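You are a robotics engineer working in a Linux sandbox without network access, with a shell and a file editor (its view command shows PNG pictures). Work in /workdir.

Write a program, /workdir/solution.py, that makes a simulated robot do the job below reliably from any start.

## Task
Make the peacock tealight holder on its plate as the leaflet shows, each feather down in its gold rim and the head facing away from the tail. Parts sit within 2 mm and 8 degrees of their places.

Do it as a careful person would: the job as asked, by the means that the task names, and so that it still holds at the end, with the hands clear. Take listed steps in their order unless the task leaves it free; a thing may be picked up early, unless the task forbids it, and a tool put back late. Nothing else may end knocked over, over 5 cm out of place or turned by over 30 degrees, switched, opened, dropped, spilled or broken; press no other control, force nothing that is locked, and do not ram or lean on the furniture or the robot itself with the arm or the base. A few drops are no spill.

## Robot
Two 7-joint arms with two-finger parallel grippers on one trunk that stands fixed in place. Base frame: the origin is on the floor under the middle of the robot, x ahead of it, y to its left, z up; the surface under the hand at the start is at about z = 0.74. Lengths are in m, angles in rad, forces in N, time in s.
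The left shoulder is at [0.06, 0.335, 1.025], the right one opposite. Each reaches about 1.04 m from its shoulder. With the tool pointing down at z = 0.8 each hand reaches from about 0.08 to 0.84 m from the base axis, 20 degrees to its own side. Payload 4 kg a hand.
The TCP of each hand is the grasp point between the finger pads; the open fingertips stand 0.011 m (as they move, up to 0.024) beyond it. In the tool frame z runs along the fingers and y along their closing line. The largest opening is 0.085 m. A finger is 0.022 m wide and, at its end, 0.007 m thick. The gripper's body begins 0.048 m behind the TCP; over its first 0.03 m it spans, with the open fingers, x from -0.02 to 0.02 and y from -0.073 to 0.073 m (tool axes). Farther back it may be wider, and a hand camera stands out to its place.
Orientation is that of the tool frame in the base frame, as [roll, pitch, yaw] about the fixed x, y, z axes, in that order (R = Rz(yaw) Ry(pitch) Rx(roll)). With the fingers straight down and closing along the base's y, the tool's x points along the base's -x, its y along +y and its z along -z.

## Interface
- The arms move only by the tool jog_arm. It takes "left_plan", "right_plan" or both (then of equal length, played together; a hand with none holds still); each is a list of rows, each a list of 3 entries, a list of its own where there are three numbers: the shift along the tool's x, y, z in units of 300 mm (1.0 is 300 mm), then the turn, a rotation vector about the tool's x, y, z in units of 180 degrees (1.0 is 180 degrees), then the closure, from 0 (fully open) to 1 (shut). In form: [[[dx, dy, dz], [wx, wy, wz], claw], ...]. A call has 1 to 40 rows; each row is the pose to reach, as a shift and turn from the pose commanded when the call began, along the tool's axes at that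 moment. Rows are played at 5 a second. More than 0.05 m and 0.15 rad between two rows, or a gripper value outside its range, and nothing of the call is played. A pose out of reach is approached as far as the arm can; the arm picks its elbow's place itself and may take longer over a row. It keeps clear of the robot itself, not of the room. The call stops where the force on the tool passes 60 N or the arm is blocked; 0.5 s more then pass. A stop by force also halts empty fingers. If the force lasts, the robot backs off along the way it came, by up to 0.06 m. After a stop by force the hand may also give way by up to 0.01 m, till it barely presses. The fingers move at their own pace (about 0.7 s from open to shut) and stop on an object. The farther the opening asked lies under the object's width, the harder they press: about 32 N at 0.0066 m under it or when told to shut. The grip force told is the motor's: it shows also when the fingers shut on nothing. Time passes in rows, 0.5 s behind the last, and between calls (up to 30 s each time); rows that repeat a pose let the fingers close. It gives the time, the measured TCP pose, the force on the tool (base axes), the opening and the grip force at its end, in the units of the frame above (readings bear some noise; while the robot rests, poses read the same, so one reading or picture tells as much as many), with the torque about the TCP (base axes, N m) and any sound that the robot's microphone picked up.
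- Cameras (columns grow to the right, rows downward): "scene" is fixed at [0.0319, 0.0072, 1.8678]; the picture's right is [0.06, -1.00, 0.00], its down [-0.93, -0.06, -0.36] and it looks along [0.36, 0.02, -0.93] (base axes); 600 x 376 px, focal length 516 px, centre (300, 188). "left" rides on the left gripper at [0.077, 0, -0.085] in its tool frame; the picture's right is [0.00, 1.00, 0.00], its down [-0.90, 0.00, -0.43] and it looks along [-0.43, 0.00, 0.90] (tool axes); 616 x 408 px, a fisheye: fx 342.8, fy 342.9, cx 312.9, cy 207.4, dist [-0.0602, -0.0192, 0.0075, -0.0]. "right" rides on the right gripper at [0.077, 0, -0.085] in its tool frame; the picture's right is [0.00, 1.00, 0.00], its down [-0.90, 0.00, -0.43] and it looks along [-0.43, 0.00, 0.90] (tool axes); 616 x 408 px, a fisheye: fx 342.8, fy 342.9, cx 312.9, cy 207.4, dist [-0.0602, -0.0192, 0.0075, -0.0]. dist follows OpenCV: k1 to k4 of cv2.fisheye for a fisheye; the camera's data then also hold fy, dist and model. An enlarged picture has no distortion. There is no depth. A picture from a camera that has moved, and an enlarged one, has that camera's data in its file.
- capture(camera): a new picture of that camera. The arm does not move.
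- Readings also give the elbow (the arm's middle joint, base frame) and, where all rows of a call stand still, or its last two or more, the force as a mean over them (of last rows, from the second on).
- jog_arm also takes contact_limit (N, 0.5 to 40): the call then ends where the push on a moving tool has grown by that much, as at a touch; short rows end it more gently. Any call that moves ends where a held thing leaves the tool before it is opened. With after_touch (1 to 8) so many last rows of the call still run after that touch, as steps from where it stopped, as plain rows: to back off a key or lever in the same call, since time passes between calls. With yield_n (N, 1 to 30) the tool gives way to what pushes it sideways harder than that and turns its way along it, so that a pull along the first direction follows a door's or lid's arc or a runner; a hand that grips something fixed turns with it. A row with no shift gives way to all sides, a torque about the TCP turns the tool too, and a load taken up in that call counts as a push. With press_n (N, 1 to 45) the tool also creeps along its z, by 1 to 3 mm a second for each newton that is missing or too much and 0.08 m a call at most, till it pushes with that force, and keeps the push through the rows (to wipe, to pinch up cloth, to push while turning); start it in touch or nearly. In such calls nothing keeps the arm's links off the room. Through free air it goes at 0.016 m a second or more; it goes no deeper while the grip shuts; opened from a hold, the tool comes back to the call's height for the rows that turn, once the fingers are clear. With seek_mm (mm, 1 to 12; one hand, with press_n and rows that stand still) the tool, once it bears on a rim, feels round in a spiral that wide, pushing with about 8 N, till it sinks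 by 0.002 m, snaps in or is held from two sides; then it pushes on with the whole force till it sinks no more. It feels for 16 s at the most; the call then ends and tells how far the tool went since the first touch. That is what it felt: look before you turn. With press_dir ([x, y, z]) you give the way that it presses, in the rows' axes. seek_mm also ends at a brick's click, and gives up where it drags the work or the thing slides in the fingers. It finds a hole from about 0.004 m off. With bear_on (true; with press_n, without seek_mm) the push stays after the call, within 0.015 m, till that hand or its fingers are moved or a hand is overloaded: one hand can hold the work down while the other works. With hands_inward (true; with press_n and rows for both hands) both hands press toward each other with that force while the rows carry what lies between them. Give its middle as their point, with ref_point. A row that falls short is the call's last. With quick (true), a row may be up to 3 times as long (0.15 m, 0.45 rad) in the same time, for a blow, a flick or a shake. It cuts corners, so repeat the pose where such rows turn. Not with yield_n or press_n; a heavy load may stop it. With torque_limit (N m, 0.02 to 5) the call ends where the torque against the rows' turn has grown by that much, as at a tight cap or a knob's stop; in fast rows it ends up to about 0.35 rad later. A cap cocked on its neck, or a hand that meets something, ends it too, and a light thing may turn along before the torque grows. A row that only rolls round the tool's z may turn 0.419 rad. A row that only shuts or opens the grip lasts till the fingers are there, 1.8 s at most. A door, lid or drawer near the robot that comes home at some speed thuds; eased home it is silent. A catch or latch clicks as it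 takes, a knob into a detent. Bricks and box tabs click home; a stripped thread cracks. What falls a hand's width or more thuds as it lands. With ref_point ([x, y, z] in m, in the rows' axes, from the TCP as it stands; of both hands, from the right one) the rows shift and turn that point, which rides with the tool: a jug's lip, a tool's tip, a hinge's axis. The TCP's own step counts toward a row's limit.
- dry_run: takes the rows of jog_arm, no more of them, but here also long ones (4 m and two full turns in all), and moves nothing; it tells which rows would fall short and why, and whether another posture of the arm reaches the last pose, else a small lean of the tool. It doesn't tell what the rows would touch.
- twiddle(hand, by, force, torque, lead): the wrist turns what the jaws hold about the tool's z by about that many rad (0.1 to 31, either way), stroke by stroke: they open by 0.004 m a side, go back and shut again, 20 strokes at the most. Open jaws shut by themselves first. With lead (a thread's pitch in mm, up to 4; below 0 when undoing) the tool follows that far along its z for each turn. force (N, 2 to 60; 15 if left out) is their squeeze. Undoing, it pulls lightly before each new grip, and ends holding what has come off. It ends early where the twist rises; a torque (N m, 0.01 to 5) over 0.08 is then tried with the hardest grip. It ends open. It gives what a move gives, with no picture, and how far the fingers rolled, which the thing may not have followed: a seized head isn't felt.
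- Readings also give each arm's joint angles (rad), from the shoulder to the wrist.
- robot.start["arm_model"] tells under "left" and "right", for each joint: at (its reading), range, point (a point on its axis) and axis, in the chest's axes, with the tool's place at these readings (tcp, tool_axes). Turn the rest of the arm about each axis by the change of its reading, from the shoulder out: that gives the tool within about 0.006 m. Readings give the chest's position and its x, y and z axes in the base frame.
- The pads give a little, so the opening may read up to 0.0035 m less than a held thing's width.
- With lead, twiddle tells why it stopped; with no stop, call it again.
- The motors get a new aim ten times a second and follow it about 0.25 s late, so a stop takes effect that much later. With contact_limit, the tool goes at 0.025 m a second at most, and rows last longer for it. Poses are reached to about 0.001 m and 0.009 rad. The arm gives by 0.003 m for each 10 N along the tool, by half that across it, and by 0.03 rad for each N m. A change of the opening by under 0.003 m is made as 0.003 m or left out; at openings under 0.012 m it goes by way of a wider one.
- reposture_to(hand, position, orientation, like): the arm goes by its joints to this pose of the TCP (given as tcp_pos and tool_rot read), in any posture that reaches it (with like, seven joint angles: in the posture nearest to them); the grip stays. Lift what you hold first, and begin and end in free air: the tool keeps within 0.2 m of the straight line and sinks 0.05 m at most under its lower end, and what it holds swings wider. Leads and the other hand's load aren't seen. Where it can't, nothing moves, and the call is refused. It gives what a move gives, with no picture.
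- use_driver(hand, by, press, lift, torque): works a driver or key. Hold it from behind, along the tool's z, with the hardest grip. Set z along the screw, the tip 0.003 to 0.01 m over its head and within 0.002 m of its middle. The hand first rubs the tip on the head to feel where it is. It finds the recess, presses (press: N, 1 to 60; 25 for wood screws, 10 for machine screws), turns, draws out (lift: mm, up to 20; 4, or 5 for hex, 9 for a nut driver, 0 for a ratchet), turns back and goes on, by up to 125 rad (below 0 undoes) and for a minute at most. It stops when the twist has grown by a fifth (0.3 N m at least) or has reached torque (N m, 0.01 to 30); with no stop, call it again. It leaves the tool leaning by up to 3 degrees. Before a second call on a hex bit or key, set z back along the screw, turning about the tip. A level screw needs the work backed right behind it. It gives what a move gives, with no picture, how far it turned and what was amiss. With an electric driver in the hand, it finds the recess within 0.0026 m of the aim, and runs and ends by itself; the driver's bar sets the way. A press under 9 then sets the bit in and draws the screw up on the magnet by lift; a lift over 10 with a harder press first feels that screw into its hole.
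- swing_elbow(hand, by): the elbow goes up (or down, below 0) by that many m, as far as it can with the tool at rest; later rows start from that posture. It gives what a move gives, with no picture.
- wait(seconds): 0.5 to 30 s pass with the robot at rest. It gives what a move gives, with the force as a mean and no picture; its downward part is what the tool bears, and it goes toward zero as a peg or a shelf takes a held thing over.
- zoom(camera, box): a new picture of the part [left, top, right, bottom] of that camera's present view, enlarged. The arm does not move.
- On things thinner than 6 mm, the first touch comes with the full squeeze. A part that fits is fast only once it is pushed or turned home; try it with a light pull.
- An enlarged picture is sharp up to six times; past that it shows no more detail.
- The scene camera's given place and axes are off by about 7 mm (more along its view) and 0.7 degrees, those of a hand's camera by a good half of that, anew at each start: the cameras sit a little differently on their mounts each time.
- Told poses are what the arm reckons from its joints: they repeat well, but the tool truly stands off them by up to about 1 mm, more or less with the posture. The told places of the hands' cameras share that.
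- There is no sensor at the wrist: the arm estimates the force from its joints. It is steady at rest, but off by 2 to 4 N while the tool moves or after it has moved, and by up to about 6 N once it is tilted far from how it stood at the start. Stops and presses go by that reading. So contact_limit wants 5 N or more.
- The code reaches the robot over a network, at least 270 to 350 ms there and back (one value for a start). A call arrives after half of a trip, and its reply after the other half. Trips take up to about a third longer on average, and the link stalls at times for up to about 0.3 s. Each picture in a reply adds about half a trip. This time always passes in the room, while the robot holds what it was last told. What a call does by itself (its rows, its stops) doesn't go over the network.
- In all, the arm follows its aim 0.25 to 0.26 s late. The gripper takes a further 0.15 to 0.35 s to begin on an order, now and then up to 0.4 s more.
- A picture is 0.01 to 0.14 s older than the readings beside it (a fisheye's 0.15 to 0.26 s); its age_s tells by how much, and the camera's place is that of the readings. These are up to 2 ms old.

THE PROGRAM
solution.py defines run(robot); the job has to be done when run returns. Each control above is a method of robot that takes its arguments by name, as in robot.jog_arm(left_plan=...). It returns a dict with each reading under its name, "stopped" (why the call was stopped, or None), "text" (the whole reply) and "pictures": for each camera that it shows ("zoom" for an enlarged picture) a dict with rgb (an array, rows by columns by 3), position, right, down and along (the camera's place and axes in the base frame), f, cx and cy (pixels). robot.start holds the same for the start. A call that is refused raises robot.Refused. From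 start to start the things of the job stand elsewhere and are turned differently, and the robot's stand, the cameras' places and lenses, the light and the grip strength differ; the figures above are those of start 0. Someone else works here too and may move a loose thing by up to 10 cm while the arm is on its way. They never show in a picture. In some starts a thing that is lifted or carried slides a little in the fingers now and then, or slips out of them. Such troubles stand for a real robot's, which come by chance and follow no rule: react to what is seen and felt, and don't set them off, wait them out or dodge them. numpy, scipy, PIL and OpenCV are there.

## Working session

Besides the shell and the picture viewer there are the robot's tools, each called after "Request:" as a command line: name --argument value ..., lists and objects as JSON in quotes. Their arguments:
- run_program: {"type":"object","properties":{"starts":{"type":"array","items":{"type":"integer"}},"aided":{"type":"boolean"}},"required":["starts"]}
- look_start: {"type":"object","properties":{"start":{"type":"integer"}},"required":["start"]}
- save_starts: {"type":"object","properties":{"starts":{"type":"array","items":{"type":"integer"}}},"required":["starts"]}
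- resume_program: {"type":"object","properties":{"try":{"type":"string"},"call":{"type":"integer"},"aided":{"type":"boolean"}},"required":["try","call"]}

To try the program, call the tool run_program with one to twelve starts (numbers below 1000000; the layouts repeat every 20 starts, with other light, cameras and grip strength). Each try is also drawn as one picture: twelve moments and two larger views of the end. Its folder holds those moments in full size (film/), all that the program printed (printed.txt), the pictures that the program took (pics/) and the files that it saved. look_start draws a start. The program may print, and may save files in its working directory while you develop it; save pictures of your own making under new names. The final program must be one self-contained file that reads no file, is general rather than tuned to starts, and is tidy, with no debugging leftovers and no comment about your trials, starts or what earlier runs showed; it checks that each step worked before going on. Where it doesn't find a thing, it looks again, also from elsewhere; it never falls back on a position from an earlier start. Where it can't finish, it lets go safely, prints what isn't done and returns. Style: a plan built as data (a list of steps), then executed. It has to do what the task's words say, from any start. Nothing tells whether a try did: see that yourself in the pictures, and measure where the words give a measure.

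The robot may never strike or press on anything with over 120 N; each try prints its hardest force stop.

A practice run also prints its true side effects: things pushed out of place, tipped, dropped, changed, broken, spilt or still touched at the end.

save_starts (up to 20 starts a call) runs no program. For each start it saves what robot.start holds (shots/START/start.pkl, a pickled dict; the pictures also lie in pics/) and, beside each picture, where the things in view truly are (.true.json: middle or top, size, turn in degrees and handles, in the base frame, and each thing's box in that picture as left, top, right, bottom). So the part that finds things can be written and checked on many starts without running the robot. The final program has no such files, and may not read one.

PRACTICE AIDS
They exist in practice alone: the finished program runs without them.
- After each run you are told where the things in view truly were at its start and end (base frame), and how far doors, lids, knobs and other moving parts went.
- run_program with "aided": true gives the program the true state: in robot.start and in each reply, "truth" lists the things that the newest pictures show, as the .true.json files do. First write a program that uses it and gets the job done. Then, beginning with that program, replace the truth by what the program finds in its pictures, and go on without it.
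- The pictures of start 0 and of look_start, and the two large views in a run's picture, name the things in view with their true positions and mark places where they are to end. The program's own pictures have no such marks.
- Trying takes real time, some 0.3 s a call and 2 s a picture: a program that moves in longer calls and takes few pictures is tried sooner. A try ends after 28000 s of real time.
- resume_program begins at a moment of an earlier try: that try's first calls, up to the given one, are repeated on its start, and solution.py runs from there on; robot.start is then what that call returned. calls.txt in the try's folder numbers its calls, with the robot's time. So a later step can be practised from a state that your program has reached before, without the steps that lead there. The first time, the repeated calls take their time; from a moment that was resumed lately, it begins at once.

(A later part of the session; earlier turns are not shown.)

```bash
cd /workdir && cat src/55_route.py src/60_grasp.py src/65_examine.py src/70_plan.py
```

```text
# ---------------------------------------------------------------- ways through the air

NEAR, WIDE, FAR = 1 * MM, 7 * MM, 18 * MM       # margins for the fingers, the rest of the hand, and travel
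HEADROOM = 15 * MM


def legs(chain, start, goal, depth=0):
    """Splits a move by the joints till it keeps near the straight line; gives its stops and the poses passed."""
    count = int(np.abs(goal - start).max() / 0.04) + 5
    passed = np.array([chain.forward(joints)[0] for joints in np.linspace(start, goal, count)])
    ends = passed[[0, -1], :3, 3]
    strays = np.linalg.norm(passed[:, :3, 3] - np.linspace(*ends, count), axis=1).max() > 0.14
    if not strays and passed[:, 2, 3].min() > ends[:, 2].min() - 0.015:
        return [goal], passed
    middle = chain.converge((start + goal) / 2, pose(passed[count // 2, :3, :3], ends.mean(0)))
    if depth > 2 or middle is None or not chain.allows(middle):
        return None
    halves = [legs(chain, start, middle, depth + 1), legs(chain, middle, goal, depth + 1)]
    return None if None in halves else (halves[0][0] + halves[1][0], np.concatenate([halves[0][1], halves[1][1]]))


def swept(poses, points):
    return np.einsum("nij,pj->npi", poses[:, :3, :3], points) + poses[:, None, :3, 3]


def exits(arm, T, joints, relief):
    """Poses in free air that lie a straight glide from T, each with its distance and posture."""
    points, found = arm.extent(), []
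    home = unit((arm.chain.shoulder - T[:3, 3]) * (1, 1, 0))
    least = min(relief.gap(moved(T, points), WIDE), 5 * MM) - 1 * MM
    for distance in (0.0, 0.02, 0.045, 0.08, 0.13, 0.2, 0.29):
        for way in (UP, unit(UP + home), unit(UP - home), unit(0.3 * UP + home)):
            glide = np.array([pose(None, way * part) @ T for part in np.linspace(0, distance, int(distance / 0.01) + 1)])
            if relief.gap(moved(glide[-1], points), FAR) < HEADROOM or relief.gap(swept(glide, points), WIDE).min() < least:
                continue
            posture = arm.chain.converge(joints, glide[-1]) if distance else joints
            if not distance or posture is not None and arm.chain.allows(posture) and np.abs(posture - joints).max() < 1.3:
                found.append((distance, glide[-1], posture))
                break
    return found


def route(arm, goal, relief):
    """The lowest clear way to a pose: a list of poses, each with its posture, or with None for a glide."""
    posture = arm.chain.solve(goal)
    if posture is None:
        raise Trouble(f"a pose is out of the {arm.side} arm's reach")
    pairs = product(exits(arm, arm.aim, arm.joints, relief), exits(arm, goal, posture, relief))
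    for (rise, start, first), (fall, end, last) in sorted(pairs, key=lambda pair: pair[0][0] + pair[1][0]):
        way = legs(arm.chain, first, last)
        if way and relief.gap(swept(way[1], arm.extent()), FAR).min() > HEADROOM - 5 * MM:
            hops = [(arm.chain.forward(joints)[0], joints) for joints in way[0][:-1]] + [(end, last)]
            return [(start, None)] * (rise > 0) + hops + [(goal, None)] * (fall > 0)
    raise Trouble(f"no clear way was found for the {arm.side} arm")


def swings(step):
    """Turns about the vertical, the smallest first."""
    return np.array(sorted(range(step - 180, 181, step), key=abs)) * DEG


def handiest(arm, options):
    """Of lists of poses, the first in reach without a long turn of the wrist, else the first in reach, else None."""
    fallback = None
    for poses in options:
        posture = arm.chain.solve(poses[0])
        if posture is not None and all(arm.chain.solve(T) is not None for T in poses[1:]):
            if abs(posture[6] - arm.joints[6]) < 2.2:
                return poses
            fallback = fallback or poses
    return fallback


def viewpoint(point, side, tilt, slant, distance):
    """The tool's pose from which its camera sees the point, slanting off the tool's axis toward its x and y."""
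    rotation = (tool_down((0, 0, 0), side) @ turn("y", tilt))[:3, :3]
    return pose(rotation, point + rotation @ (distance * unit(np.r_[slant, -1.0]) - CAMERA[:3, 3]))


def viewpoints(arm, point, slants, distance, relief, side=None, tilts=(0.0, 0.3, -0.3, 0.6, -0.6)):
    """One clear pose for each slant, with the camera as near as may be to a side (or to where it is); else None."""
    points, wanted = arm.extent(), heading(arm.aim[:3, 0]) if side is None else side
    for tilt in tilts:
        options = ([viewpoint(point, wanted + swing, tilt, slant, distance) for slant in slants] for swing in swings(30))
        options = (poses for poses in options if all(relief.gap(moved(T, points), FAR) > HEADROOM for T in poses))
        poses = handiest(arm, options) if side is None else next(filter(None, (handiest(arm, [o]) for o in options)), None)
        if poses:
            return poses
    return None


# ---------------------------------------------------------------- grasps

LAYING_LEANS = np.array([50, 43, 35, 20, 0]) * DEG      # how far the tool may lean to lay a part down


@dataclass
class Grasp:
    hold: Hold
    tool: np.ndarray        # the tool's pose in the part's frame
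    settled: np.ndarray     # the same once the fingers have squared the part up
    gap: float              # between each open pad and the part
    cost: float


@dataclass
class Load:
    """What a hand holds."""
    kind: Kind
    grasp: Grasp
    pose: np.ndarray        # in the tool frame

    def clearance(self, relief, tool):
        return clearance(relief, tool, self.grasp.hold.width, self.kind.gaps[-1])


def clearance(relief, tool, width, gap):
    """How far the hand, with the fingers anywhere between open and closed, stays clear of things."""
    return min(relief.gap(moved(tool, finger_points(width, gap)), NEAR),
               relief.gap(moved(tool, hand_points(width + 2 * gap)), WIDE) - 2 * MM)


def standoff(kind, grasp):
    """How far the tool draws back from a grasp to be clear of the part."""
    return fingertip(grasp.hold.width) - moved(inv(grasp.tool), kind.body)[:, 2].min() + 18 * MM


def laid(held, limit):
    """The tool's turn that has its part as nearly upright as a lean within the limit allows."""
    back = unit(np.cross(held[:3, 2], -UP)) * max(lean(held) - limit, 0)
    return pose(spin(back) @ held[:3, :3])


def pinches(kind, hold, frame):
    """Where the tool, turned as the frame, may stand to bear on the hold without snagging; with each place's cost."""
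    tips = lattice(np.arange(-6, 7, 3), (0,), np.arange(-8, 12.1, 1)) * MM
    line, body = (moved(inv(frame), points) - tips[:, None] for points in (hold.line, kind.body))
    bearing = ((np.abs(line[..., 0]) < PAD_HALF_WIDTH - 2 * MM) & (line[..., 2] < -0.4 * MM)).sum(1)
    room = np.where(body[..., 2] < -36 * MM, hold.width / 2 - 4 * MM, hold.width / 2 + 1.5 * MM)
    snags = (np.abs(body[..., 0]) < 22 * MM) & (body[..., 2] < 0) & (
        (np.abs(body[..., 1]) > room) | (body[..., 2] < -43 * MM - fingertip(hold.width)))
    costs = hold.cost + np.abs(tips[:, 0]) / (4 * MM) + 1.5 * np.maximum(6 - bearing, 0) - 0.3 * np.minimum(bearing, 9)
    usable = (bearing >= 4) & ~snags.any(1)
    return tips[usable] - (0, 0, fingertip(hold.width)), costs[usable]


def tightness(gaps, least, ample):
    """What it costs to pass things so closely."""
    return np.where(gaps > least, 2 * np.maximum(ample - gaps, 0) / MM, np.inf)


def grasps(thing, seat, relief):
    """The grasps on a thing where it lies, cheapest first: those that can seat it, and those that can move it."""
    kind, seating, moving = thing.kind, [], []
    for hold, side, pitch in product(kind.holds, (1, -1), swings(10)):
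        y = side * hold.axis
        z = spin(y * pitch) @ unit(hold.line[0] - hold.line[-1])
        frame = pose(np.c_[np.cross(y, z), y, z], hold.line.mean(0))
        if lean(thing.pose @ frame) > 66 * DEG:
            continue
        places, costs = pinches(kind, hold, frame)
        if not len(places):
            continue
        costs = costs + lean(thing.pose @ frame) / (30 * DEG)
        fingers = finger_points(hold.width, kind.gaps[-1]) + places[:, None]
        up = laid(frame, LAYING_LEANS[0])[2, :3]
        fall = (moved(inv(frame), kind.body) @ up).min() - (fingers @ up).min(1)
        uses = [(moving, lean(frame) / (30 * DEG) + max(lean(frame) - 45 * DEG, 0) / (2 * DEG) + tightness(-fall, -np.inf, 1 * MM))]
        if lean(frame) < 52 * DEG:
            gaps = relief.gap(moved(seat @ frame, fingers), NEAR)
            uses.append((seating, lean(frame) / (8 * DEG) + tightness(gaps, 0.9 * MM, 1.5 * MM)))
        for (narrowing, gap), roll in product(enumerate(kind.gaps), np.array([0, 12, -12]) * DEG):
            rolled = frame @ turn("x", roll)
            gaps = relief.gap(moved(thing.pose @ rolled, finger_points(hold.width, gap) + places[:, None]), NEAR)
            picking = costs + 3 * narrowing + abs(roll) / (4 * DEG) + tightness(gaps, 0.8 * MM, 2.5 * MM)
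            for found, extra in uses:
                best = (picking + extra).argmin()
                if np.isfinite(picking[best] + extra[best]):
                    place = shift(*places[best])
                    found.append(Grasp(hold, rolled @ place, frame @ place, gap, picking[best] + extra[best]))
    return [sorted(found, key=lambda grasp: grasp.cost) for found in (seating, moving)]


def can_pick(arm, thing, grasp, relief):
    tool, back = thing.pose @ grasp.tool, standoff(thing.kind, grasp)
    return (all(clearance(relief, backed(tool, part), grasp.hold.width, grasp.gap) > 0.5 * MM for part in np.linspace(0, back, 5))
            and all(arm.chain.solve(T) is not None for T in (tool, backed(tool, back), raised(tool, 0.03))))


def seating_pose(arm, load, seat, relief, least=0.5 * MM):
    """A clear pose of the tool that has its load in the seat, or None; round parts may be turned any way."""
    turns = [0.0]
    if load.kind.form == "round":
        turns = heading(arm.aim[:3, 0]) - heading((seat @ inv(load.pose))[:3, 0]) + swings(15)
    tools = (seat @ turn("z", angle) @ inv(load.pose) for angle in turns)
    poses = handiest(arm, ([tool, raised(tool, 0.06)] for tool in tools if load.clearance(relief, tool) > least))
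    return poses[0] if poses else None


def free_spots(world, kind, near):
    """Spots on the felt with room for a part and the hand, the best first."""
    relief, inset = world.relief(), MAT_HALF - kind.radius - 12 * MM
    spots = moved(world.mat, lattice(*[np.arange(-half, half, 0.01) for half in inset], (0,)))
    room = sum((relief.gap(spots[:, None], kind.radius + margin) > -1 * MM) for margin in np.array([2, 8, 14, 20, 30, 40]) * MM)
    edge = (inset - np.abs(moved(inv(world.mat), spots)[:, :2])).min(1)
    costs = np.linalg.norm(spots - near, axis=1) - 0.07 * room - 3 * np.minimum(edge, 0.04)
    chosen = []
    for spot in spots[room > 0][np.argsort(costs[room > 0])]:
        if all(span(spot - other) > 0.05 for other in chosen):
            chosen.append(spot)
    return chosen


def drawn_aside(tool):
    """The tool moved level toward where it leans, from under a part that it has let go."""
    return pose(None, unit(-tool[:3, 2] * (1, 1, 0)) * 0.022) @ tool


def laying_pose(arm, spots, relief):
    """A clear pose of the tool that has its load on one of the spots, as nearly upright as can be; or None."""
    load, held = arm.load, inv(arm.load.pose)
    fingers = finger_points(load.grasp.hold.width, load.kind.gaps[-1])
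    for limit, spot in product(np.unique(np.minimum(LAYING_LEANS, lean(held)))[::-1], spots):
        leaning = laid(held, limit)
        part = moved(leaning @ load.pose, load.kind.body)
        lowest = min(part[:, 2].min(), moved(leaning, fingers)[:, 2].min() - 0.7 * MM)
        leaning = shift(*-part.mean(0)[:2], -lowest) @ leaning
        tools = (shift(*spot) @ turn("z", angle) @ leaning
                 for angle in heading(arm.aim[:3, 0]) - heading(leaning[:3, 0]) + swings(30))
        options = ([tool, drawn_aside(tool), raised(tool, 0.04)] for tool in tools)
        poses = handiest(arm, (poses for poses in options if all(load.clearance(relief, T) > 0.5 * MM for T in poses)))
        if poses:
            return poses[0]
    return None


# ---------------------------------------------------------------- parts seen from close by

CONVINCING = 0.45       # the support from which a fit counts as found


def turned_over(kind, T):
    return T @ shift(z=2 * kind.middle[2]) @ turn("x", np.pi)


def fit_part(world, kind, views, start, reach, but=None, **options):
    """Aligns a part's outline, leaving out what the fingers and the taller things on the plate may hide."""
    top = moved(start, kind.body)[:, 2].max()
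    bodies = [moved(world.plate, POST)] + world.seated_bodies(but)
    taller = [body for body in bodies if body[:, 2].max() > top - 4 * MM]
    model, colour = kind.outline
    if kind.form == "feather" and world.on_plate(start[:3, 3]):
        model = Sunk(model, world.plate[2, 3] + RIM_TOP + 1.5 * MM)
    return align(model, colour, views, start, reach, blind=lambda view: view.gripper() | view.cover(taller), **options)


def identify(world, views, thing):
    """The part of the thing's colour that both views show near its place, or None."""
    colour, patches = thing.kind.colour, []
    for view in views:
        contours = view.blobs(colour, ~world.blind(view) & ~world.fixtures(view, colour))
        contours = [c for c in contours if cv2.contourArea(cv2.convexHull(c)) * view.cell ** 2 > 120 * MM ** 2]
        aim = view.project(thing.place).tolist()
        patches.append(sorted(contours, key=lambda c: -cv2.pointPolygonTest(cv2.convexHull(c), aim, True))[:2])
    for contours in product(*patches):
        fits = [(kind, fit_part(world, kind, views, T, 3 * MM)) for kind in PARTS if kind.colour == colour
                for misfit, T in poses_within(kind, views, contours)[:4] if misfit < 1.6 * MM]
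        fits = [(kind, fit) for kind, fit in fits if fit.support > CONVINCING and rests(world, kind, fit.pose)]
        if fits:
            kind, fit = max(fits, key=lambda pair: pair[1].support)
            return Thing(kind, moved(fit.pose, kind.middle), fit.pose, support=fit.support)
    return None


def rests(world, kind, T):
    """Whether a pose has the part at a height where it could lie."""
    return -6 * MM < moved(T, kind.body)[:, 2].min() - world.table < 0.08


def face_up(thing, views):
    """The pose with the feather's gem on its z side, or None if no view shows a face."""
    kind, votes = thing.kind, []
    for view, (sign, T) in product(views, ((1, thing.pose), (-1, turned_over(kind, thing.pose)))):
        gem = moved(T, circle(1.5 * MM, 2 * kind.middle[2], n=12))
        facing = unit(view.eye - gem.mean(0)) @ T[:3, 2]
        if facing > 0.3:
            votes.append(sign * facing * (0.6 - sample(view.map(kind.colour), view.project(gem)).mean()))
    if abs(sum(votes)) < 0.1:
        return None
    return thing.pose if sum(votes) > 0 else turned_over(kind, thing.pose)


def levelled(world, kind, T):
    """The pose set exactly on the ground if it is nearly so."""
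    ground = world.ground(T[:3, 3])
    if angle_between(T[:3, 2], UP) < 4 * DEG and abs(T[2, 3] - ground) < 2 * MM:
        middle = moved(T, kind.middle)
        return pose(upright(T)[:3, :3], (*middle[:2], ground + kind.middle[2])) @ shift(*-kind.middle)
    return T


def measure_load(load, view):
    """The pose of a held part in the tool frame, or None if it is not seen."""
    start = view.tool @ load.pose
    z = start[:3, 2]
    x = unit(np.cross(view.tool[:3, 1], z))
    options = dict(blind=View.gripper, axes=np.c_[x, np.cross(z, x), z])
    firm = align(*load.kind.outline, [view], start, 3 * MM, (0.003, 3e-4, 1e-5, 1e-4, 1e-4, 0.2), **options)
    slid = align(*load.kind.outline, [view], start, 7 * MM, (0.01, 3e-4, 0.01, 0.01, 0.3, 0.3), **options)
    fit = slid if slid.support > firm.support + 0.3 else firm
    return inv(view.tool) @ fit.pose if fit.support > CONVINCING else None


# ---------------------------------------------------------------- the plan

@dataclass(frozen=True, eq=False)
class Slot:
    """One step of the leaflet: a part and its place, in the plate's frame."""
    kind: Kind
    where: str
    seat: np.ndarray
    entry: float                # the height of the edge that the part has to pass
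    holder: "Slot" = None       # the part that it stands in

    def __str__(self):
        return f"{self.kind.name} {self.where}"

    def holds(self, T):
        """Whether a part at this pose, in the plate's frame, sits in its place."""
        off = inv(self.seat) @ T
        askew = 0.0 if self.kind.form == "round" else abs(heading(off[:3, 0]))
        middle = moved(off, self.kind.middle) - self.kind.middle
        return (span(middle[:2]) < 1.8 * MM and abs(middle[2]) < 1.6 * MM
                and angle_between(off[:3, 2], UP) < 5.5 * DEG and askew < 6 * DEG)


CUP_SLOT = Slot(CUP, "in the post", shift(z=POST_FLOOR), POST_TOP)
PLAN = [
    *[Slot(GREEN, f"in inner rim {n + 1}", INNER_RIMS[n], RIM_TOP) for n in range(5)],
    *[Slot(TEAL, f"in outer rim {n + 1}", OUTER_RIMS[n], RIM_TOP) for n in (0, 2, 4, 6)],
    *[Slot(BLUE, f"in outer rim {n + 1}", OUTER_RIMS[n], RIM_TOP) for n in (1, 3, 5)],
    Slot(PURPLE_BANGLE, "at the post's foot", shift(z=0), POST_TOP),
    Slot(GOLD_BANGLE, "halfway up the post", shift(z=10 * MM), POST_TOP),
    Slot(PURPLE_BANGLE, "at the post's top", shift(z=20 * MM), POST_TOP),
    CUP_SLOT,
    Slot(TEALIGHT, "in the cup", shift(z=POST_FLOOR + CUP_FLOOR), POST_FLOOR + CUP_HEIGHT, CUP_SLOT),
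    Slot(HEAD, "in its socket", SOCKET, SOCKET_TOP),
]
```

```bash
cd /workdir && cat src/80_builder.py src/90_run.py; cat dev/trace.py dev/short.py dev/replay.py dev/dbg.py dev/ed.py
```

```text
# ---------------------------------------------------------------- doing the work

LOOKOUT_HEIGHT = 1.09
PARKING = {"left": tool_down((0.33, 0.52, LOOKOUT_HEIGHT), -np.pi / 2),
           "right": tool_down((0.33, -0.58, LOOKOUT_HEIGHT), np.pi / 2)}
LOOKOUTS = {"left": ((0.30, 0.33), (0.52, 0.33), (0.52, 0.06), (0.30, 0.06)),
            "right": ((0.30, -0.44), (0.52, -0.44), (0.52, -0.18), (0.30, -0.18))}
TOUCH = 7.0             # N
ATTEMPTS = 12


class Builder:
    """Moves one arm at a time while the other is parked."""

    def __init__(self, robot):
        self.arms = [Arm(robot, side) for side in ("left", "right")]
        self.world = World()

    # ---- moving

    def travel(self, arm, goal):
        for other in self.arms:
            if other is not arm:
                self.park(other)
        self.arm = arm
        self.follow(arm, goal)

    def park(self, arm):
        if span(arm.aim[:3, 3] - PARKING[arm.side][:3, 3]) > 0.01:
            self.follow(arm, PARKING[arm.side])

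    def follow(self, arm, goal):
        for T, joints in route(arm, goal, self.world.relief()):
            if not (arm.glide(T) if joints is None else arm.hop(T, joints)):
                self.check_load(arm)
                raise Trouble(f"the {arm.side} arm was stopped on its way: {arm.stopped}")

    def by_turn(self):
        """The arms, the one at work first."""
        return sorted(self.arms, key=lambda arm: arm is not self.arm)

    # ---- getting to know the table

    def look_around(self):
        """Wide views of the whole table."""
        views = []
        for arm in self.by_turn():
            for x, y in LOOKOUTS[arm.side]:
                poses = (tool_down((x, y, LOOKOUT_HEIGHT), np.pi + swing) for swing in (0, 0.3, -0.3, 0.6, -0.6))
                lookout = next((T for T in poses if arm.chain.solve(T) is not None), None)
                if lookout is not None:
                    self.travel(arm, lookout)
                    arm.set_opening(FULL_OPENING)
                    views.append(arm.look())
        return views

    def survey(self, views):
        """Finds the furniture, the plate and the loose things anew."""
        world = self.world
        world.find_furniture(views)
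        if not world.find_plate(views):
            raise Trouble("the plate was not found")
        world.things = [thing for thing in world.things if thing.pose is not None]
        for view in views:
            world.notice(view)

    def get_ready(self):
        """Surveys the table and calibrates both hand cameras."""
        world = self.world
        for arm in self.arms:
            arm.glide(raised(arm.aim, max(LOOKOUT_HEIGHT - arm.aim[2, 3], 0)))
        views = self.look_around()
        world.find_furniture(views)
        for arm in self.arms:
            felt = [view.raw[view.cover([moved(world.mat, FELT.points)]) & (view.map("felt") > 0.5)]
                    for view in views if view.lens is arm.lens]
            arm.lens.grey = np.median(np.vstack(felt), 0)
        views = [view.balanced() for view in views]
        self.survey(views)
        heights = [self.calibrate(arm) for arm in self.by_turn()]
        world.table = np.mean(heights) - PLATE_THICKNESS - MAT_THICKNESS
        world.plate[2, 3] = np.mean(heights)
        world.find_furniture(views)
        for thing in [thing for thing in world.things if thing.kind is HEAD]:
            if thing in world.things:
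                self.examine(thing)

    def calibrate(self, arm):
        """Calibrates an arm's camera on the plate; gives the height of the plate as that arm has it."""
        world, views = self.world, []
        for side, slant in ((2.0, (0.3, 0)), (np.pi, (0.15, 0)), (-2.0, (0.3, 0))):
            middle = moved(world.plate, (0.025, 0, 0))
            poses = viewpoints(arm, middle, [slant], 0.28, world.relief(), side)
            if poses:
                self.travel(arm, poses[0])
                views.append(arm.look(middle, 0.15))
        if len(views) < 2:
            raise Trouble(f"the {arm.side} arm cannot look at the plate")
        plate, misfit = calibrate(arm.lens, views, arm.look(arm.aim[:3, 3], 0.085), world.plate)
        if misfit > 6:
            raise Trouble("the views of the plate do not agree")
        world.plate = raised(plate, world.plate[2, 3] - plate[2, 3])
        return plate[2, 3]

    def track_plate(self, views, reach=5 * MM):
        """Brings the plate's pose up to date; says whether the views show it about where it was."""
        world, load = self.world, self.arm.load

        def hidden(view):
            held = [moved(view.tool @ load.pose, piece) for piece in load.kind.pieces] if load else []
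            return view.gripper() | view.cover(held + world.seated_bodies(), 0.6 * MM / view.cell)

        fit = align(PLATE_EDGES, "shine", views, world.plate, reach, SLIDING, hidden, exact=False)
        if fit.support > 0.5 and fit.count > 40:
            world.plate = fit.pose
            return True
        return False

    def refind_plate(self, arm):
        """Looks for a plate that has been moved, from above its last place."""
        world = self.world
        for side in (np.pi, np.pi / 2, -np.pi / 2):
            poses = viewpoints(arm, moved(world.plate, (0.025, 0, 0)), [(0.15, 0)], 0.33, world.relief(), side)
            if not poses:
                continue
            self.travel(arm, poses[0])
            wide = arm.look()
            if world.find_plate([wide]) and self.track_plate([arm.look(moved(world.plate, (0.025, 0, 0)), 0.15)], 10 * MM):
                world.things = [thing for thing in world.things if not world.on_plate(thing.place)]
                return
        raise Trouble("the plate was lost from sight")

    def look_closely(self, point, radius, slants=((0.48, 0.26), (0.12, -0.26)), side=None):
        """Views of a spot from two angles, taken by whichever arm can get there."""
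        relief, distance = self.world.relief(), max(0.21, 0.13 + 1.4 * radius)
        for tilts, arm in product(((0.0,), (0.3, -0.3, 0.6, -0.6)), self.by_turn()):
            poses = viewpoints(arm, point, slants, distance, relief, side, tilts)
            if poses:
                views = []
                for T in poses:
                    self.travel(arm, T)
                    arm.set_opening(FULL_OPENING)
                    views.append(arm.look(point, radius))
                return views
        raise Trouble("a spot cannot be looked at")

    # ---- finding parts

    def examine(self, thing):
        """Looks closely at a loose thing; gives what is there, with its pose, or None."""
        world, kind = self.world, thing.kind
        views = self.look_closely(thing.place, kind.radius + (0.04 if thing.pose is None else 0.025))
        found = None
        if thing.pose is not None:
            fit = fit_part(world, kind, views, thing.pose, 3 * MM)
            if fit.support > 0.85 * thing.support:
                found = Thing(kind, moved(fit.pose, kind.middle), fit.pose, support=fit.support)
        found = found or identify(world, views, thing)
        world.forget(thing)
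        world.notice(self.arm.look())
        if found is None:
            return None
        world.add(found)
        if found.kind.form == "feather":
            T = face_up(found, views)
            if T is None:
                side = heading(found.pose[:3, 2])
                T = face_up(found, self.look_closely(found.place, 0.04, [(0.6, 0)], side))
            if T is None:
                raise Trouble("the side with the gem could not be told")
            found.pose = T
        elif found.kind.reversible and found.pose[2, 2] < 0:
            found.pose = turned_over(found.kind, found.pose)
        found.pose = levelled(world, found.kind, found.pose)
        return found

    def find(self, kind):
        """A loose part of this kind, freshly examined, with its neighbours known."""
        world = self.world
        for _ in range(2):
            for _ in range(8):
                options = [thing for thing in world.things
                           if thing.kind is kind or thing.pose is None and thing.kind.colour == kind.colour]
                if not options:
                    break
                best = min(options, key=lambda thing: (
                    thing.kind is not kind, not world.on_plate(thing.place), thing.failures,
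                    thing.pose is None and thing.sightings < 2, span(thing.place - self.arm.aim[:3, 3])))
                found = self.examine(best)
                if found and found.kind is kind:
                    found.failures = best.failures
                    self.examine_neighbours(found)
                    return found
            self.survey(self.look_around())
            self.refind_plate(self.arm)
        raise Trouble(f"no {kind.name} was found")

    def examine_neighbours(self, thing):
        for other in list(self.world.things):
            close = span((other.place - thing.place)[:2]) < thing.kind.radius + other.kind.radius + 25 * MM
            if close and other.pose is None and other.kind in PARTS and other in self.world.things:
                self.examine(other)

    # ---- picking up

    def seat(self, slot):
        """Where the slot's part belongs, in the base frame."""
        follows = self.world.seated[slot.holder][:2, 3] if slot.holder else (0, 0)
        return self.world.plate @ shift(*follows) @ slot.seat

    def choose_grasp(self, thing, slot):
        """An arm and a grasp, if possible one that also seats the part."""
        relief, seat, options = self.world.relief(without=thing), self.seat(slot), []
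        seating, moving = grasps(thing, seat, relief)
        for candidates in (seating[:60], moving):
            for grasp, arm in product(candidates, self.arms):
                if options and grasp.cost > options[0][2].cost + 1:
                    break
                if not can_pick(arm, thing, grasp, relief):
                    continue
                tools = [thing.pose @ grasp.tool]
                if candidates is not moving:
                    tools.append(seating_pose(arm, Load(thing.kind, grasp, inv(grasp.settled)), seat, relief))
                if tools[-1] is not None:
                    wrist = [arm.joints[6]] + [arm.chain.solve(T)[6] for T in tools]
                    options.append((grasp.cost + 0.1 * np.abs(np.diff(wrist)).sum() + 0.5 * (arm is not self.arm), arm, grasp))
            if options:
                return min(options, key=lambda option: option[0])[1:]
        raise Trouble(f"no grasp was found for the {thing.kind.name}")

    def pick(self, arm, thing, grasp):
        world, kind, width = self.world, thing.kind, grasp.hold.width
        back = standoff(kind, grasp)
        self.travel(arm, backed(thing.pose @ grasp.tool, back))
        arm.set_opening(width + 2 * grasp.gap)
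        fit = fit_part(world, kind, [arm.look(thing.place, kind.radius + 0.015)], thing.pose, 5 * MM, give=SLIDING)
        if fit.support < CONVINCING:
            raise Trouble(f"the {kind.name} is no longer where it was")
        tool = fit.pose @ grasp.tool
        arm.glide(backed(tool, back - 12 * MM))
        reached = arm.glide(tool, pace=3 * MM, contact_limit=TOUCH)
        if reached:
            tool = arm.tcp
            arm.set_opening(width - 8 * MM)
        if not reached or not width - 5 * MM < arm.opening < width + 3.5 * MM:
            arm.set_opening(width + 2 * grasp.gap)
            arm.glide(backed(arm.aim, back))
            raise Trouble(f"the fingers did not close on the {kind.name}")
        slipped = inv(tool) @ fit.pose @ grasp.tool
        arm.load = Load(kind, grasp, shift(slipped[0, 3], 0, slipped[2, 3]) @ inv(grasp.settled))
        world.forget(thing)
        below = world.relief().gap(moved(fit.pose, kind.body), WIDE)
        arm.glide(raised(arm.aim, 22 * MM - min(below, 0)), pace=0.01)
        self.check_load(arm)

    def check_load(self, arm):
        """Makes sure that the hand still holds its part; if not, notes where that fell."""
        load = arm.load
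        if load and not arm.gripping:
            arm.load = None
            place = moved(arm.tcp @ load.pose, load.kind.middle)
            self.world.things.append(Thing(load.kind, np.r_[place[:2], self.world.ground(place) + 7 * MM], sightings=2))
            raise Trouble(f"the {load.kind.name} slipped out of the fingers")

    def watch_load(self, arm):
        """Takes a picture round the held part and measures how it sits in the fingers."""
        load = arm.load
        view = arm.look(moved(arm.aim @ load.pose, load.kind.middle), 0.06)
        seen = measure_load(load, view)
        if seen is None:
            arm.glide(arm.aim)
            self.check_load(arm)
            raise Trouble(f"the {load.kind.name} has moved in the fingers")
        load.pose = seen
        return view

    # ---- putting down

    def line_up(self, arm, slot, height):
        """Brings the held part to a height over its seat; says whether the plate was seen where it should be."""
        for _ in range(6):
            view = self.watch_load(arm)
            if not self.track_plate([view]):
                return False
            part, seat = view.tool @ arm.load.pose, self.seat(slot)
            if slot.kind.form == "round":
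                seat = pose(upright(part)[:3, :3], seat[:3, 3])
            goal = raised(seat, height)
            off = untwist(inv(goal) @ part)
            if span(off[:2]) < 0.45 * MM and abs(off[2]) < 1.5 * MM and span(off[3:]) < 1.5 * DEG:
                break
            arm.glide(goal @ inv(part) @ arm.aim, pace=0.01, rest=1)
            self.check_load(arm)
        return True

    def insert(self, arm, slot):
        """Lowers the held part into its seat; says whether it got there."""
        world, depth = self.world, slot.entry - slot.seat[2, 3]
        for _ in range(4):
            tool = seating_pose(arm, arm.load, self.seat(slot), world.relief(), -0.5 * MM)
            if tool is None:
                return False
            self.travel(arm, raised(tool, depth + 25 * MM))
            if not self.line_up(arm, slot, depth + 3 * MM):
                arm.glide(raised(arm.aim, 0.04))
                self.refind_plate(arm)
                continue
            height = (arm.tcp @ arm.load.pose)[2, 3] - self.seat(slot)[2, 3]
            arm.glide(raised(arm.aim, -height - 0.3 * MM), pace=1.2 * MM, contact_limit=TOUCH)
            self.check_load(arm)
            if (arm.tcp @ arm.load.pose)[2, 3] - self.seat(slot)[2, 3] < max(1.5 * MM, depth - 6 * MM):
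                return True
            arm.glide(raised(arm.aim, 0.02), pace=0.005)
        return False

    def let_go(self, arm):
        """Opens the fingers a little and draws them clear; gives the part as a loose thing."""
        load, arm.load = arm.load, None
        T = arm.tcp @ load.pose
        arm.set_opening(load.grasp.hold.width + 2 * load.kind.gaps[-1])
        level = angle_between(T[:3, 2], UP) < 15 * DEG
        if not level:
            arm.glide(drawn_aside(arm.aim), pace=0.004)
        arm.glide(backed(arm.aim, standoff(load.kind, load.grasp)), pace=0.01)
        thing = Thing(load.kind, moved(T, load.kind.middle), T if level else None, sightings=2)
        self.world.things.append(thing)
        return thing

    def lay_down(self, arm, slot):
        """Lays the held part on the felt, as nearly upright as the hand can, where an arm can take it on."""
        world, seat = self.world, self.seat(slot)

        def reaches(other, point):
            return any(other.chain.solve(tool_down(point + 0.03 * UP, side)) is not None for side in (2.0, -2.0))

        spots = free_spots(world, slot.kind, seat[:3, 3])
        placers = [other for other in self.arms if reaches(other, seat[:3, 3])] or self.arms
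        handy = [spot for spot in spots if any(reaches(other, spot) for other in placers)]
        tool = laying_pose(arm, handy[:8], world.relief())
        if tool is None:
            tool = laying_pose(arm, spots, world.relief())
        if tool is None:
            raise Trouble(f"no place was found to lay the {slot.kind.name} down")
        self.travel(arm, raised(tool, 0.03))
        arm.glide(raised(tool, 8 * MM), pace=0.005, contact_limit=TOUCH)
        arm.glide(tool, pace=1.5 * MM, contact_limit=TOUCH)
        self.check_load(arm)
        self.let_go(arm)

    # ---- checking

    def inspect(self, slot, thing=None):
        """Looks whether the slot's part sits in its place, and notes it as seated or as loose."""
        world, kind = self.world, slot.kind
        world.seated.pop(slot, None)
        for _ in range(2):
            views = self.look_closely(moved(self.seat(slot), kind.middle), 0.065)
            if self.track_plate(views):
                break
            self.refind_plate(self.arm)
        seat, depth = self.seat(slot), slot.entry - slot.seat[2, 3]
        fits = [fit_part(world, kind, views, raised(seat, height), 4 * MM) for height in np.arange(0, depth + 2 * MM, 4 * MM)]
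        level = fit_part(world, kind, views, seat, 3 * MM, give=SLIDING)
        fit = max(fits, key=lambda fit: fit.support)
        if fit.support < level.support + 0.15:
            fit = level
        if fit.support < CONVINCING:
            return False
        world.forget(thing)
        found = Thing(kind, moved(fit.pose, kind.middle), fit.pose, support=fit.support)
        world.add(found)
        if kind.form == "feather" and face_up(found, views) is not found.pose:
            return False
        if slot.holds(inv(world.plate) @ fit.pose):
            world.forget(found)
            world.seated[slot] = inv(world.plate) @ fit.pose
        return slot in world.seated

    def review(self):
        """Checks that everything seated so far, and not covered by a later part, is still in its place."""
        world = self.world
        self.refind_plate(self.arm)
        views = self.look_closely(moved(world.plate, (0.025, 0, 0.01)), 0.14, ((0.4, 0.2), (0.2, -0.2)))
        self.track_plate(views)
        for slot in list(world.seated):
            covered = any(span((other.seat - slot.seat)[:2, 3]) < 1 * MM and other.seat[2, 3] > slot.seat[2, 3]
                          for other in world.seated)
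            if not covered:
                fit = fit_part(world, slot.kind, views, world.plate @ world.seated[slot], 3 * MM, but=slot)
                if fit.support < CONVINCING or not slot.holds(inv(world.plate) @ fit.pose):
                    self.inspect(slot)

    # ---- one step

    def attempt(self, slot):
        """Takes a part and seats it, or lays it down for a better grasp."""
        thing = self.find(slot.kind)
        if slot.holds(inv(self.world.plate) @ thing.pose) and self.inspect(slot, thing):
            return
        thing.failures += 1
        arm, grasp = self.choose_grasp(thing, slot)
        self.pick(arm, thing, grasp)
        if not self.insert(arm, slot):
            self.lay_down(arm, slot)
        elif not self.inspect(slot, self.let_go(arm)):
            raise Trouble("it does not sit right")

    def free_hands(self, slot):
        """Puts down whatever a hand still holds."""
        for arm in self.arms:
            try:
                self.check_load(arm)
                if arm.load:
                    self.lay_down(arm, slot)
            except Trouble:
                if arm.load:
                    drop = self.world.relief().gap(moved(arm.tcp, arm.extent()), NEAR)
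                    arm.glide(raised(arm.aim, -drop), pace=0.004, contact_limit=TOUCH)
                    self.let_go(arm)


def persist(action, what):
    """Tries an action a few times; says whether it went through."""
    for _ in range(3):
        try:
            action()
            return True
        except Trouble as trouble:
            print(f"{what}: {trouble}")
    return False


def execute(builder, plan):
    """Works on the first step that is not done, until a last look finds all of them done."""
    seated, attempts = builder.world.seated, dict.fromkeys(plan, 0)
    while len(seated) < len(plan):
        slot = next(slot for slot in plan if slot not in seated)
        attempts[slot] += 1
        if attempts[slot] > ATTEMPTS:
            return
        try:
            builder.attempt(slot)
        except Trouble as trouble:
            print(f"{slot}: {trouble}")
            builder.free_hands(slot)
        if len(seated) == len(plan):
            persist(builder.review, "the last look")


def run(robot):
    builder = Builder(robot)
    if persist(builder.get_ready, "the survey"):
        execute(builder, PLAN)
    for arm in builder.by_turn():
        persist(lambda: builder.park(arm), "parking")
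    undone = [str(slot) for slot in PLAN if slot not in builder.world.seated]
    print("Not done: " + "; ".join(undone) if undone else "The peacock tealight holder is finished.")


# ---- development tracing (not part of the program)
import pickle, time, traceback, functools
np.set_printoptions(suppress=True, linewidth=220, precision=1)
LOG, LINES, CLOCK = [], [], [0.0]
def rpy(T): return np.r_[T[:3,3]*1000,np.degrees(Rotation.from_matrix(T[:3,:3]).as_euler('xyz'))]
def say(*a): LINES.append(f"[{len(LOG):4d} {CLOCK[0]:6.0f}] "+' '.join(str(x) for x in a))
class Recorder:
    def __init__(s, robot): s.robot, s.start, s.Refused = robot, robot.start, robot.Refused
    def __getattr__(s, name):
        def call(**k):
            try: r = getattr(s.robot, name)(**k)
            except s.robot.Refused as e:
                LOG.append((name, k, str(e))); say('REFUSED', name, e); raise
            q = dict(r); q['pictures'] = {c: {a: b for a, b in p.items() if a != 'rgb'} for c, p in r.get('pictures', {}).items()}
            LOG.append((name, k, q)); CLOCK[0] = r.get('time', CLOCK[0])
            if r.get('stopped'): say('STOPPED', name, r['stopped'])
            return r
        return call
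def wrap(owner, name, show):
    f = owner[name] if isinstance(owner, dict) else getattr(owner, name)
    @functools.wraps(f)
    def g(*a, **k):
        t0 = time.process_time()
        try: r = f(*a, **k)
        except Trouble as e:
            say(name, 'TROUBLE', e); raise
        try: m = show(r, *a, **k)
        except Exception as e: m = f'(trace error {e!r})'
        if m is not None: say(name, m, '(%.1fs)' % (time.process_time()-t0) if time.process_time()-t0 > 3 else '')
        return r
    if isinstance(owner, dict): owner[name] = g
    else: setattr(owner, name, g)
def th(t): return None if t is None else f"{t.kind.name} {rpy(t.pose) if t.pose is not None else t.place*1000} s{t.support:.2f} n{t.sightings}"
def gr(g): return f"w{g.hold.width*1000:.0f} gap{g.gap*1000:.1f} lean{lean(g.settled)/DEG:.0f} cost{g.cost:.1f} {rpy(g.tool)}"
G = globals()
_align = align
LAST = []
def align(*a, **k):
    f = _align(*a, **k); LAST.append((a[3], f)); del LAST[:-6]; return f
def lastfit(i): s, f = LAST[i]; return f"s{f.support:.2f}/{f.count} d{rpy(inv(s)@f.pose)}"
wrap(Builder, 'survey', lambda r, b, v: f"plate {rpy(b.world.plate)} mat {rpy(b.world.mat)} leaflet {rpy(b.world.leaflet)} grey {[a.lens.grey for a in b.arms]}\n" + '\n'.join('      '+th(t) for t in b.world.things))
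wrap(G, 'calibrate', lambda r, lens, *a: f"{rpy(r[0])} misfit {r[1]:.1f} mount {untwist(lens.mount)*1000}")
wrap(Builder, 'examine', lambda r, b, t: f"{b.arm.side} {th(t)} -> {th(r)}")
wrap(Builder, 'choose_grasp', lambda r, b, t, s: f"{r[0].side} {gr(r[1])} tool {rpy(t.pose@r[1].tool)}")
wrap(Builder, 'pick', lambda r, b, a, t, g: f"pre {lastfit(-1)} opening {a.opening*1000:.1f} load {rpy(inv(a.load.pose))}")
wrap(G, 'measure_load', lambda r, l, v: f"firm {lastfit(-2)} slid {lastfit(-1)}")
wrap(Builder, 'track_plate', lambda r, b, *a: f"{r} {lastfit(-1)}")
def lu(r, b, a, s, h): return f"{r} off {rpy(inv(b.seat(s))@a.tcp@a.load.pose)} aim-tcp {(a.aim-a.tcp)[:3,3]*1000}"
wrap(Builder, 'line_up', lu)
wrap(Builder, 'insert', lambda r, b, a, s: f"{r} off {rpy(inv(b.seat(s))@a.tcp@a.load.pose)} force {a.force}")
wrap(Builder, 'inspect', lambda r, b, s, t=None: f"{s}: {r} " + (str(rpy(inv(s.seat)@b.world.seated[s])) if r else '') + ' ' + ' '.join('%.2f' % f.support for _, f in LAST))
wrap(Builder, 'lay_down', lambda r, b, a, s: th(b.world.things[-1]))
wrap(Builder, 'refind_plate', lambda r, b, a: rpy(b.world.plate))
wrap(Builder, 'review', lambda r, b: len(b.world.seated))
wrap(Builder, 'attempt', lambda r, b, s: f"==== {s} {s in b.world.seated}")
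wrap(G, 'route', lambda r, a, g, rel: f"{a.side} {len(r)} legs" if len(r) > 3 else None)
_run = run
def run(robot):
    t0 = time.time()
    try: _run(Recorder(robot))
    except Exception:
        say(traceback.format_exc()); print(traceback.format_exc()[-1500:])
    finally:
        print('calls', len(LOG), 'sim', round(CLOCK[0]), 'cpu', round(time.process_time()), 'real', round(time.time()-t0))
        if 'REPLAY' not in G:
            st = dict(robot.start); st.pop('pictures', None)
            pickle.dump(dict(start=st, log=LOG), open('log.pkl', 'wb'))
            open('trace.txt', 'w').write('\n'.join(LINES)+'\n')
PLAN[:] = [PLAN[0], PLAN[5]] + PLAN[12:]
ATTEMPTS = 4
"""replay(run, stop): runs the present program on a recorded try's replies."""
import sys, glob, os, pickle, cv2, numpy as np
def build(extra=()):
    src = ''.join(open(f).read() for f in sorted(glob.glob('/workdir/src/*.py'))) + open('/workdir/dev/trace.py').read() + ''.join(open(f).read() for f in extra)
    open('/workdir/dev/_all.py', 'w').write(src + '\nREPLAY = True\n')
    sys.path.insert(0, '/workdir/dev'); import _all
    return _all
class End(BaseException): pass
class Replay:
    class Refused(Exception): pass
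    def __init__(s, run, stop=10**9):
        D = pickle.load(open(f'/workdir/runs/{run}/log.pkl', 'rb')); s.start, s.log, s.i, s.stop = D['start'], D['log'], 0, stop
        files = sorted(glob.glob(f'/workdir/runs/{run}/pics/*_zoom.png'), key=lambda f: int(os.path.basename(f).split('_')[0]))
        s.files = dict(zip([i for i, l in enumerate(s.log) if l[0] == 'zoom'], files))
    def picture(s, i):
        return dict(s.log[i][2]['pictures']['zoom'], rgb=cv2.imread(s.files[i])[..., ::-1].copy())
    def __getattr__(s, name):
        def call(**k):
            if s.i >= min(s.stop, len(s.log)): raise End('end')
            n, kk, r = s.log[s.i]
            if n != name: raise End(f'diverged at {s.i}: {name} for {n}')
            if isinstance(r, str): s.i += 1; raise s.Refused(r)
            if n == 'zoom': r = dict(r, pictures={'zoom': s.picture(s.i)})
            s.i += 1
            return r
        return call
"""Replays a try with the program that made it and keeps every align call: A = [(call, args, kwargs, fit)]."""
import sys, importlib.util, pickle; sys.path.insert(0,'/workdir/dev')
from replay import *
from mont import mont
def load(run, stop=10**9, current=False, extra=()):
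    if current: M = build(extra)
    else:
        spec = importlib.util.spec_from_file_location('old', f'/workdir/runs/{run}/solution.py'); M = importlib.util.module_from_spec(spec); sys.modules['old']=M; spec.loader.exec_module(M); M.REPLAY = True
    R = Replay(run, stop); A = []; B = []
    f = M.align
    def g(*a, **k):
        r = f(*a, **k); bl = k.get('blind') or (a[6] if len(a) > 6 else None)
        A.append(dict(call=R.i, model=a[0], colour=a[1], views=a[2], start=a[3], args=a, kw=k, fit=r, masks=[bl(v) if bl else None for v in a[2]], who=sys._getframe(1).f_code.co_name)); return r
    M.align = g
    init = M.Builder.__init__
    def keep(s, r): init(s, r); B.append(s)
    M.Builder.__init__ = keep
    try: M.run(R)
    except End as e: print('replay:', e)
    M.align = f
    return M, R, A, B[0]
def overlay(M, a, i=0, T=None, model=None, gain=1.0, sc=1, crop=None):
    v = a['views'][i]; T = a['fit'].pose if T is None else T
    im = np.clip(255*(v.raw/255.)**(1/gain), 0, 255).astype(np.uint8)
    if a['masks'][i] is not None: im[a['masks'][i]] = im[a['masks'][i]]*0.7+(0, 0, 60)
    u = v.project(M.moved(T, (model or a['model']).outline(v, T)[0]))
    if crop:
        c = np.round(np.median(u, 0)).astype(int); x0, y0 = np.maximum(c-crop, 0); im = im[y0:y0+2*crop, x0:x0+2*crop]; u = u-(x0, y0)
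    im = cv2.resize(im, None, fx=sc, fy=sc, interpolation=cv2.INTER_CUBIC) if sc != 1 else im.copy()
    for p in (u+.5)*sc-.5:
        if abs(p).max() < 5000: cv2.circle(im, tuple(np.round(p*16).astype(int)), 14, (0, 255, 255) if a['colour'] in ('shine', 'gold') else (255, 255, 0), -1, cv2.LINE_AA, 4)
    cv2.putText(im, f"{a['call']} {a['fit'].support:.2f}", (3, 16), 0, 0.55, (255, 255, 255), 2)
    return im
def sub(path, a, b, n=1):
    path='/workdir/src/'+path
    s=open(path).read(); assert s.count(a)>=1,(path,a); open(path,'w').write(s.replace(a,b) if n==0 else s.replace(a,b,n))
def block(path, start, end, new):
    """replace from the line starting with `start` up to (not incl.) `end` (None: end of file)"""
    path='/workdir/src/'+path
    s=open(path).read(); i=s.index(start); j=len(s) if end is None else s.index(end,i+len(start)); open(path,'w').write(s[:i]+new+s[j:])
```

```bash
cd /workdir && grep -v "^      " runs/012_start11/trace.txt | cut -c1-220 | tail -70
```

```text
[  20     65] survey plate [440. -72. 763.   0.   0.   0.] mat [445.4 -76.7 751.   -0.   -0.   -0.4] leaflet [ 655.3 -126.3  740.     0.    -0.    -1. ] grey [array([171., 162., 137.]), array([163., 154., 129.])]
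[  27     96] calibrate [445.5 -75.1 763.9   0.    0.   -0.1] misfit 0.8 mount [-0.   1.3 -2.3  0.1  1.8 -5.2] 
[  35    150] calibrate [444.7 -75.3 762.9   0.    0.   -0.1] misfit 1.1 mount [-5.1  0.7  7.8  6.1  2.9 -3.6] 
[  42    164] examine right peacock head [ 578.  -471.9  747. ] s0.80 n5 -> peacock head [ 569.7 -430.9  754.3   98.4  -23.9    8.9] s0.66 n1 
[  47    174] examine right small green feather [383.8 109.5 758. ] s0.80 n6 -> small green feather [386.6 106.7 751.4   0.    0.  -60.8] s1.00 n1 
[  47    174] choose_grasp right w16 gap3.5 lean0 cost-1.8 [  0.    0.   28.7 180.    0.  180. ] tool [386.6 106.7 780.2 180.   -0.  119.2] 
[  54    188] pick pre s0.99/99 d[ 0.2  0.1  0.   0.  -0.   0.1] opening 14.9 load [ -0.4   0.   29.1 180.    0.  180. ] 
[  58    200] measure_load firm s0.65/22 d[-0.3  0.  -0.  -0.   0.  -0.6] slid s0.89/33 d[ 2.2  0.1 -3.7 -0.1 -3.9  1. ] 
[  58    200] track_plate True s1.00/200 d[ 1.   0.2  0.  -0.  -0.   0. ] 
[  60    202] measure_load firm s0.65/20 d[-0.   0.1 -0.  -0.   0.   3. ] slid s0.89/31 d[ 2.5  0.1 -3.6 -0.  -4.3  1.4] 
[  60    202] track_plate True s0.99/163 d[-0.1 -0.1  0.   0.  -0.  -0. ] 
[  62    204] measure_load firm s0.72/23 d[ 0.   0.1 -0.  -0.  -0.  -0.1] slid s0.89/31 d[ 2.4 -0.1 -3.5 -0.1 -3.6 -1.8] 
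[  62    204] track_plate True s1.00/174 d[ 0.1  0.2  0.  -0.  -0.   0. ] 
[  62    204] line_up True off [ 0.3  0.7  6.6  0.1  0.5 -0. ] aim-tcp [ 0.1 -0.3 -0.6] 
[  63    207] insert True off [ 0.2  0.8 -0.2  0.1  0.4 -0. ] force [-1.1  2.6  3. ] 
[  70    216] track_plate True s0.99/535 d[ 0.1 -0.4  0.  -0.  -0.  -0.1] 
[  70    216] inspect small green feather in inner rim 1: True [-0.3  0.2  0.   0.   0.  -1.2] 0.89 1.00 0.99 0.93 0.93 0.94 
[  70    216] attempt ==== small green feather in inner rim 1 True 
[  75    224] examine right large teal feather [552.6 181.7 758. ] s0.80 n5 -> large teal feather [ 559.1  183.8  751.4    0.     0.  -110.7] s0.90 n1 
[  80    230] examine right small green feather [517.2 188.5 758.4] s0.80 n7 -> small green feather [516.9 186.  751.4  -0.   -0.  104.6] s0.79 n1 
[  80    230] choose_grasp left w24 gap3.5 lean0 cost-1.8 [  0.    0.   28.4 180.    0.    0. ] tool [ 559.1  183.8  779.9 -180.     0.  -110.7] 
[  89    255] pick pre s0.76/105 d[ 1.3 -1.1 -0.   0.  -0.   0.1] opening 22.4 load [  0.1   0.   28.2 180.    0.    0. ] 
[  93    271] measure_load firm s0.33/24 d[-0.4 -0.1 -0.   0.  -0.  -1.1] slid s0.71/56 d[-6.9  0.  -8.1  0.   6.9  0. ] 
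[  93    271] track_plate True s0.84/133 d[-1.6  0.6 -0.   0.   0.   0.1] 
[  95    273] measure_load firm s0.73/58 d[-0.1  0.1 -0.  -0.   0.   0.1] slid s0.55/42 d[ 2.9 -0.2  4.3  0.   1.4 -1.7] 
[  95    273] track_plate True s0.90/123 d[-0.  -0.3 -0.   0.   0.  -0.1] 
[  95    273] line_up True off [ 0.3 -0.7  6.5 -0.1  0.1  0.4] aim-tcp [ 0.4 -0.1  0.1] 
[  96    275] insert True off [ 0.1 -0.9 -0.1 -0.1  0.1  0.4] force [-0.4  1.2  1.5] 
[ 103    284] track_plate True s0.65/239 d[-0.2  0.3 -0.   0.   0.   0.1] 
[ 103    284] inspect large teal feather in outer rim 1: False  0.55 0.90 0.65 0.95 0.95 0.89 
[ 103    284] attempt TROUBLE it does not sit right
[ 108    289] examine left large teal feather [ 444.6 -176.2  763.4   -0.     0.    89.7] s0.89 n1 -> large teal feather [ 444.3 -176.   763.2    0.7   -7.2   89.2] s0.98 n1 
[ 108    289] choose_grasp left w24 gap3.5 lean0 cost3.1 [  0.    0.   30.4 180.    0.    0. ] tool [ 444.6 -179.8  793.4 -179.3   -7.2   89.2] 
[ 115    302] pick pre s1.00/67 d[ 0.1 -0.1 -0.   0.3  0.   2.1] opening 22.4 load [  0.1   0.   30.8 180.    0.    0. ] 
[ 117    303] measure_load firm s0.67/51 d[-0.  -0.1 -0.   0.  -0.  -0.9] slid s0.85/66 d[-2.5 -0.  -2.4 -0.2 10.  -2. ] 
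[ 117    303] track_plate True s0.98/157 d[ 0.2 -0.1 -0.   0.   0.  -0. ] 
[ 119    306] measure_load firm s0.64/49 d[0.1 0.  0.  0.  0.  0.1] slid s0.75/59 d[-2.3 -0.  -2.4 -0.2  8.9 -0.5] 
[ 119    306] track_plate True s0.98/131 d[ 0.1 -0.1 -0.   0.   0.   0. ] 
[ 119    306] line_up True off [ 0.7 -0.3  6.   0.3  0.1  0.1] aim-tcp [-0.1 -0.7 -0.2] 
[ 120    308] insert True off [ 0.1 -0.4 -0.2  0.2  0.2  0.1] force [-1.5  0.6  3.7] 
[ 127    318] track_plate True s0.80/295 d[ 0.1  0.1 -0.   0.   0.  -0.1] 
[ 127    318] inspect large teal feather in outer rim 1: True [ 0.8  0.1 -0.8  1.6 -2.4 -0.4] 0.75 0.98 0.80 0.90 0.90 0.70 
[ 127    318] attempt ==== large teal feather in outer rim 1 True 
[ 134    340] examine right purple bangle [ 458.1 -346.2  758.4] s0.80 n7 -> purple bangle [ 459.5 -346.7  751.4   -0.    -0.    -2.5] s0.73 n1 
[ 134    340] choose_grasp right w62 gap3.5 lean0 cost-1.8 [  0.    0.   21.4 180.    0.   60. ] tool [ 459.5 -346.7  772.8  180.     0.    57.5] 
[ 142    357] pick TROUBLE the fingers did not close on the purple bangle
[ 142    357] attempt TROUBLE the fingers did not close on the purple bangle
[ 148    364] examine right purple bangle [298.6 -68.2 758.4] s0.80 n7 -> purple bangle [298.6 -69.  751.6   0.6 -21.2  -2.1] s0.76 n1 
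[ 148    364] choose_grasp left w62 gap3.5 lean0 cost-1.2 [   0.     0.    20.4  180.     0.  -150. ] tool [ 291.2  -68.9  770.6 -169.5   18.5 -150.3] 
[ 159    394] pick TROUBLE the fingers did not close on the purple bangle
[ 159    394] attempt TROUBLE the fingers did not close on the purple bangle
[ 166    403] examine left purple bangle [298.6 -69.  751.6   0.6 -21.2  -2.1] s0.76 n1 -> purple bangle [297.2 -69.6 751.4   0.7 -21.1  -1.4] s0.83 n1 
[ 166    403] choose_grasp left w62 gap3.5 lean0 cost-1.4 [   0.     0.    20.4  180.     0.  -150. ] tool [ 289.9  -69.7  770.4 -169.6   18.5 -149.6] 
[ 173    419] STOPPED jog_arm stopped in row 2 (left hand): the held thing left the tool; the commanded pose is now the measured one
[ 175    422] pick TROUBLE the fingers did not close on the purple bangle
[ 175    422] attempt TROUBLE the fingers did not close on the purple bangle
[ 183    435] examine right purple bangle [ 459.5 -346.7  751.4   -0.    -0.    -2.5] s0.73 n1 -> purple bangle [ 460.5 -347.3  751.4   -0.    -0.    -1.9] s0.74 n1 
[ 183    435] choose_grasp right w62 gap3.5 lean0 cost-1.8 [  0.    0.   21.4 180.    0.   60. ] tool [ 460.5 -347.3  772.8  180.    -0.    58.1] 
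[ 191    451] pick TROUBLE the fingers did not close on the purple bangle
[ 191    451] attempt TROUBLE the fingers did not close on the purple bangle
```

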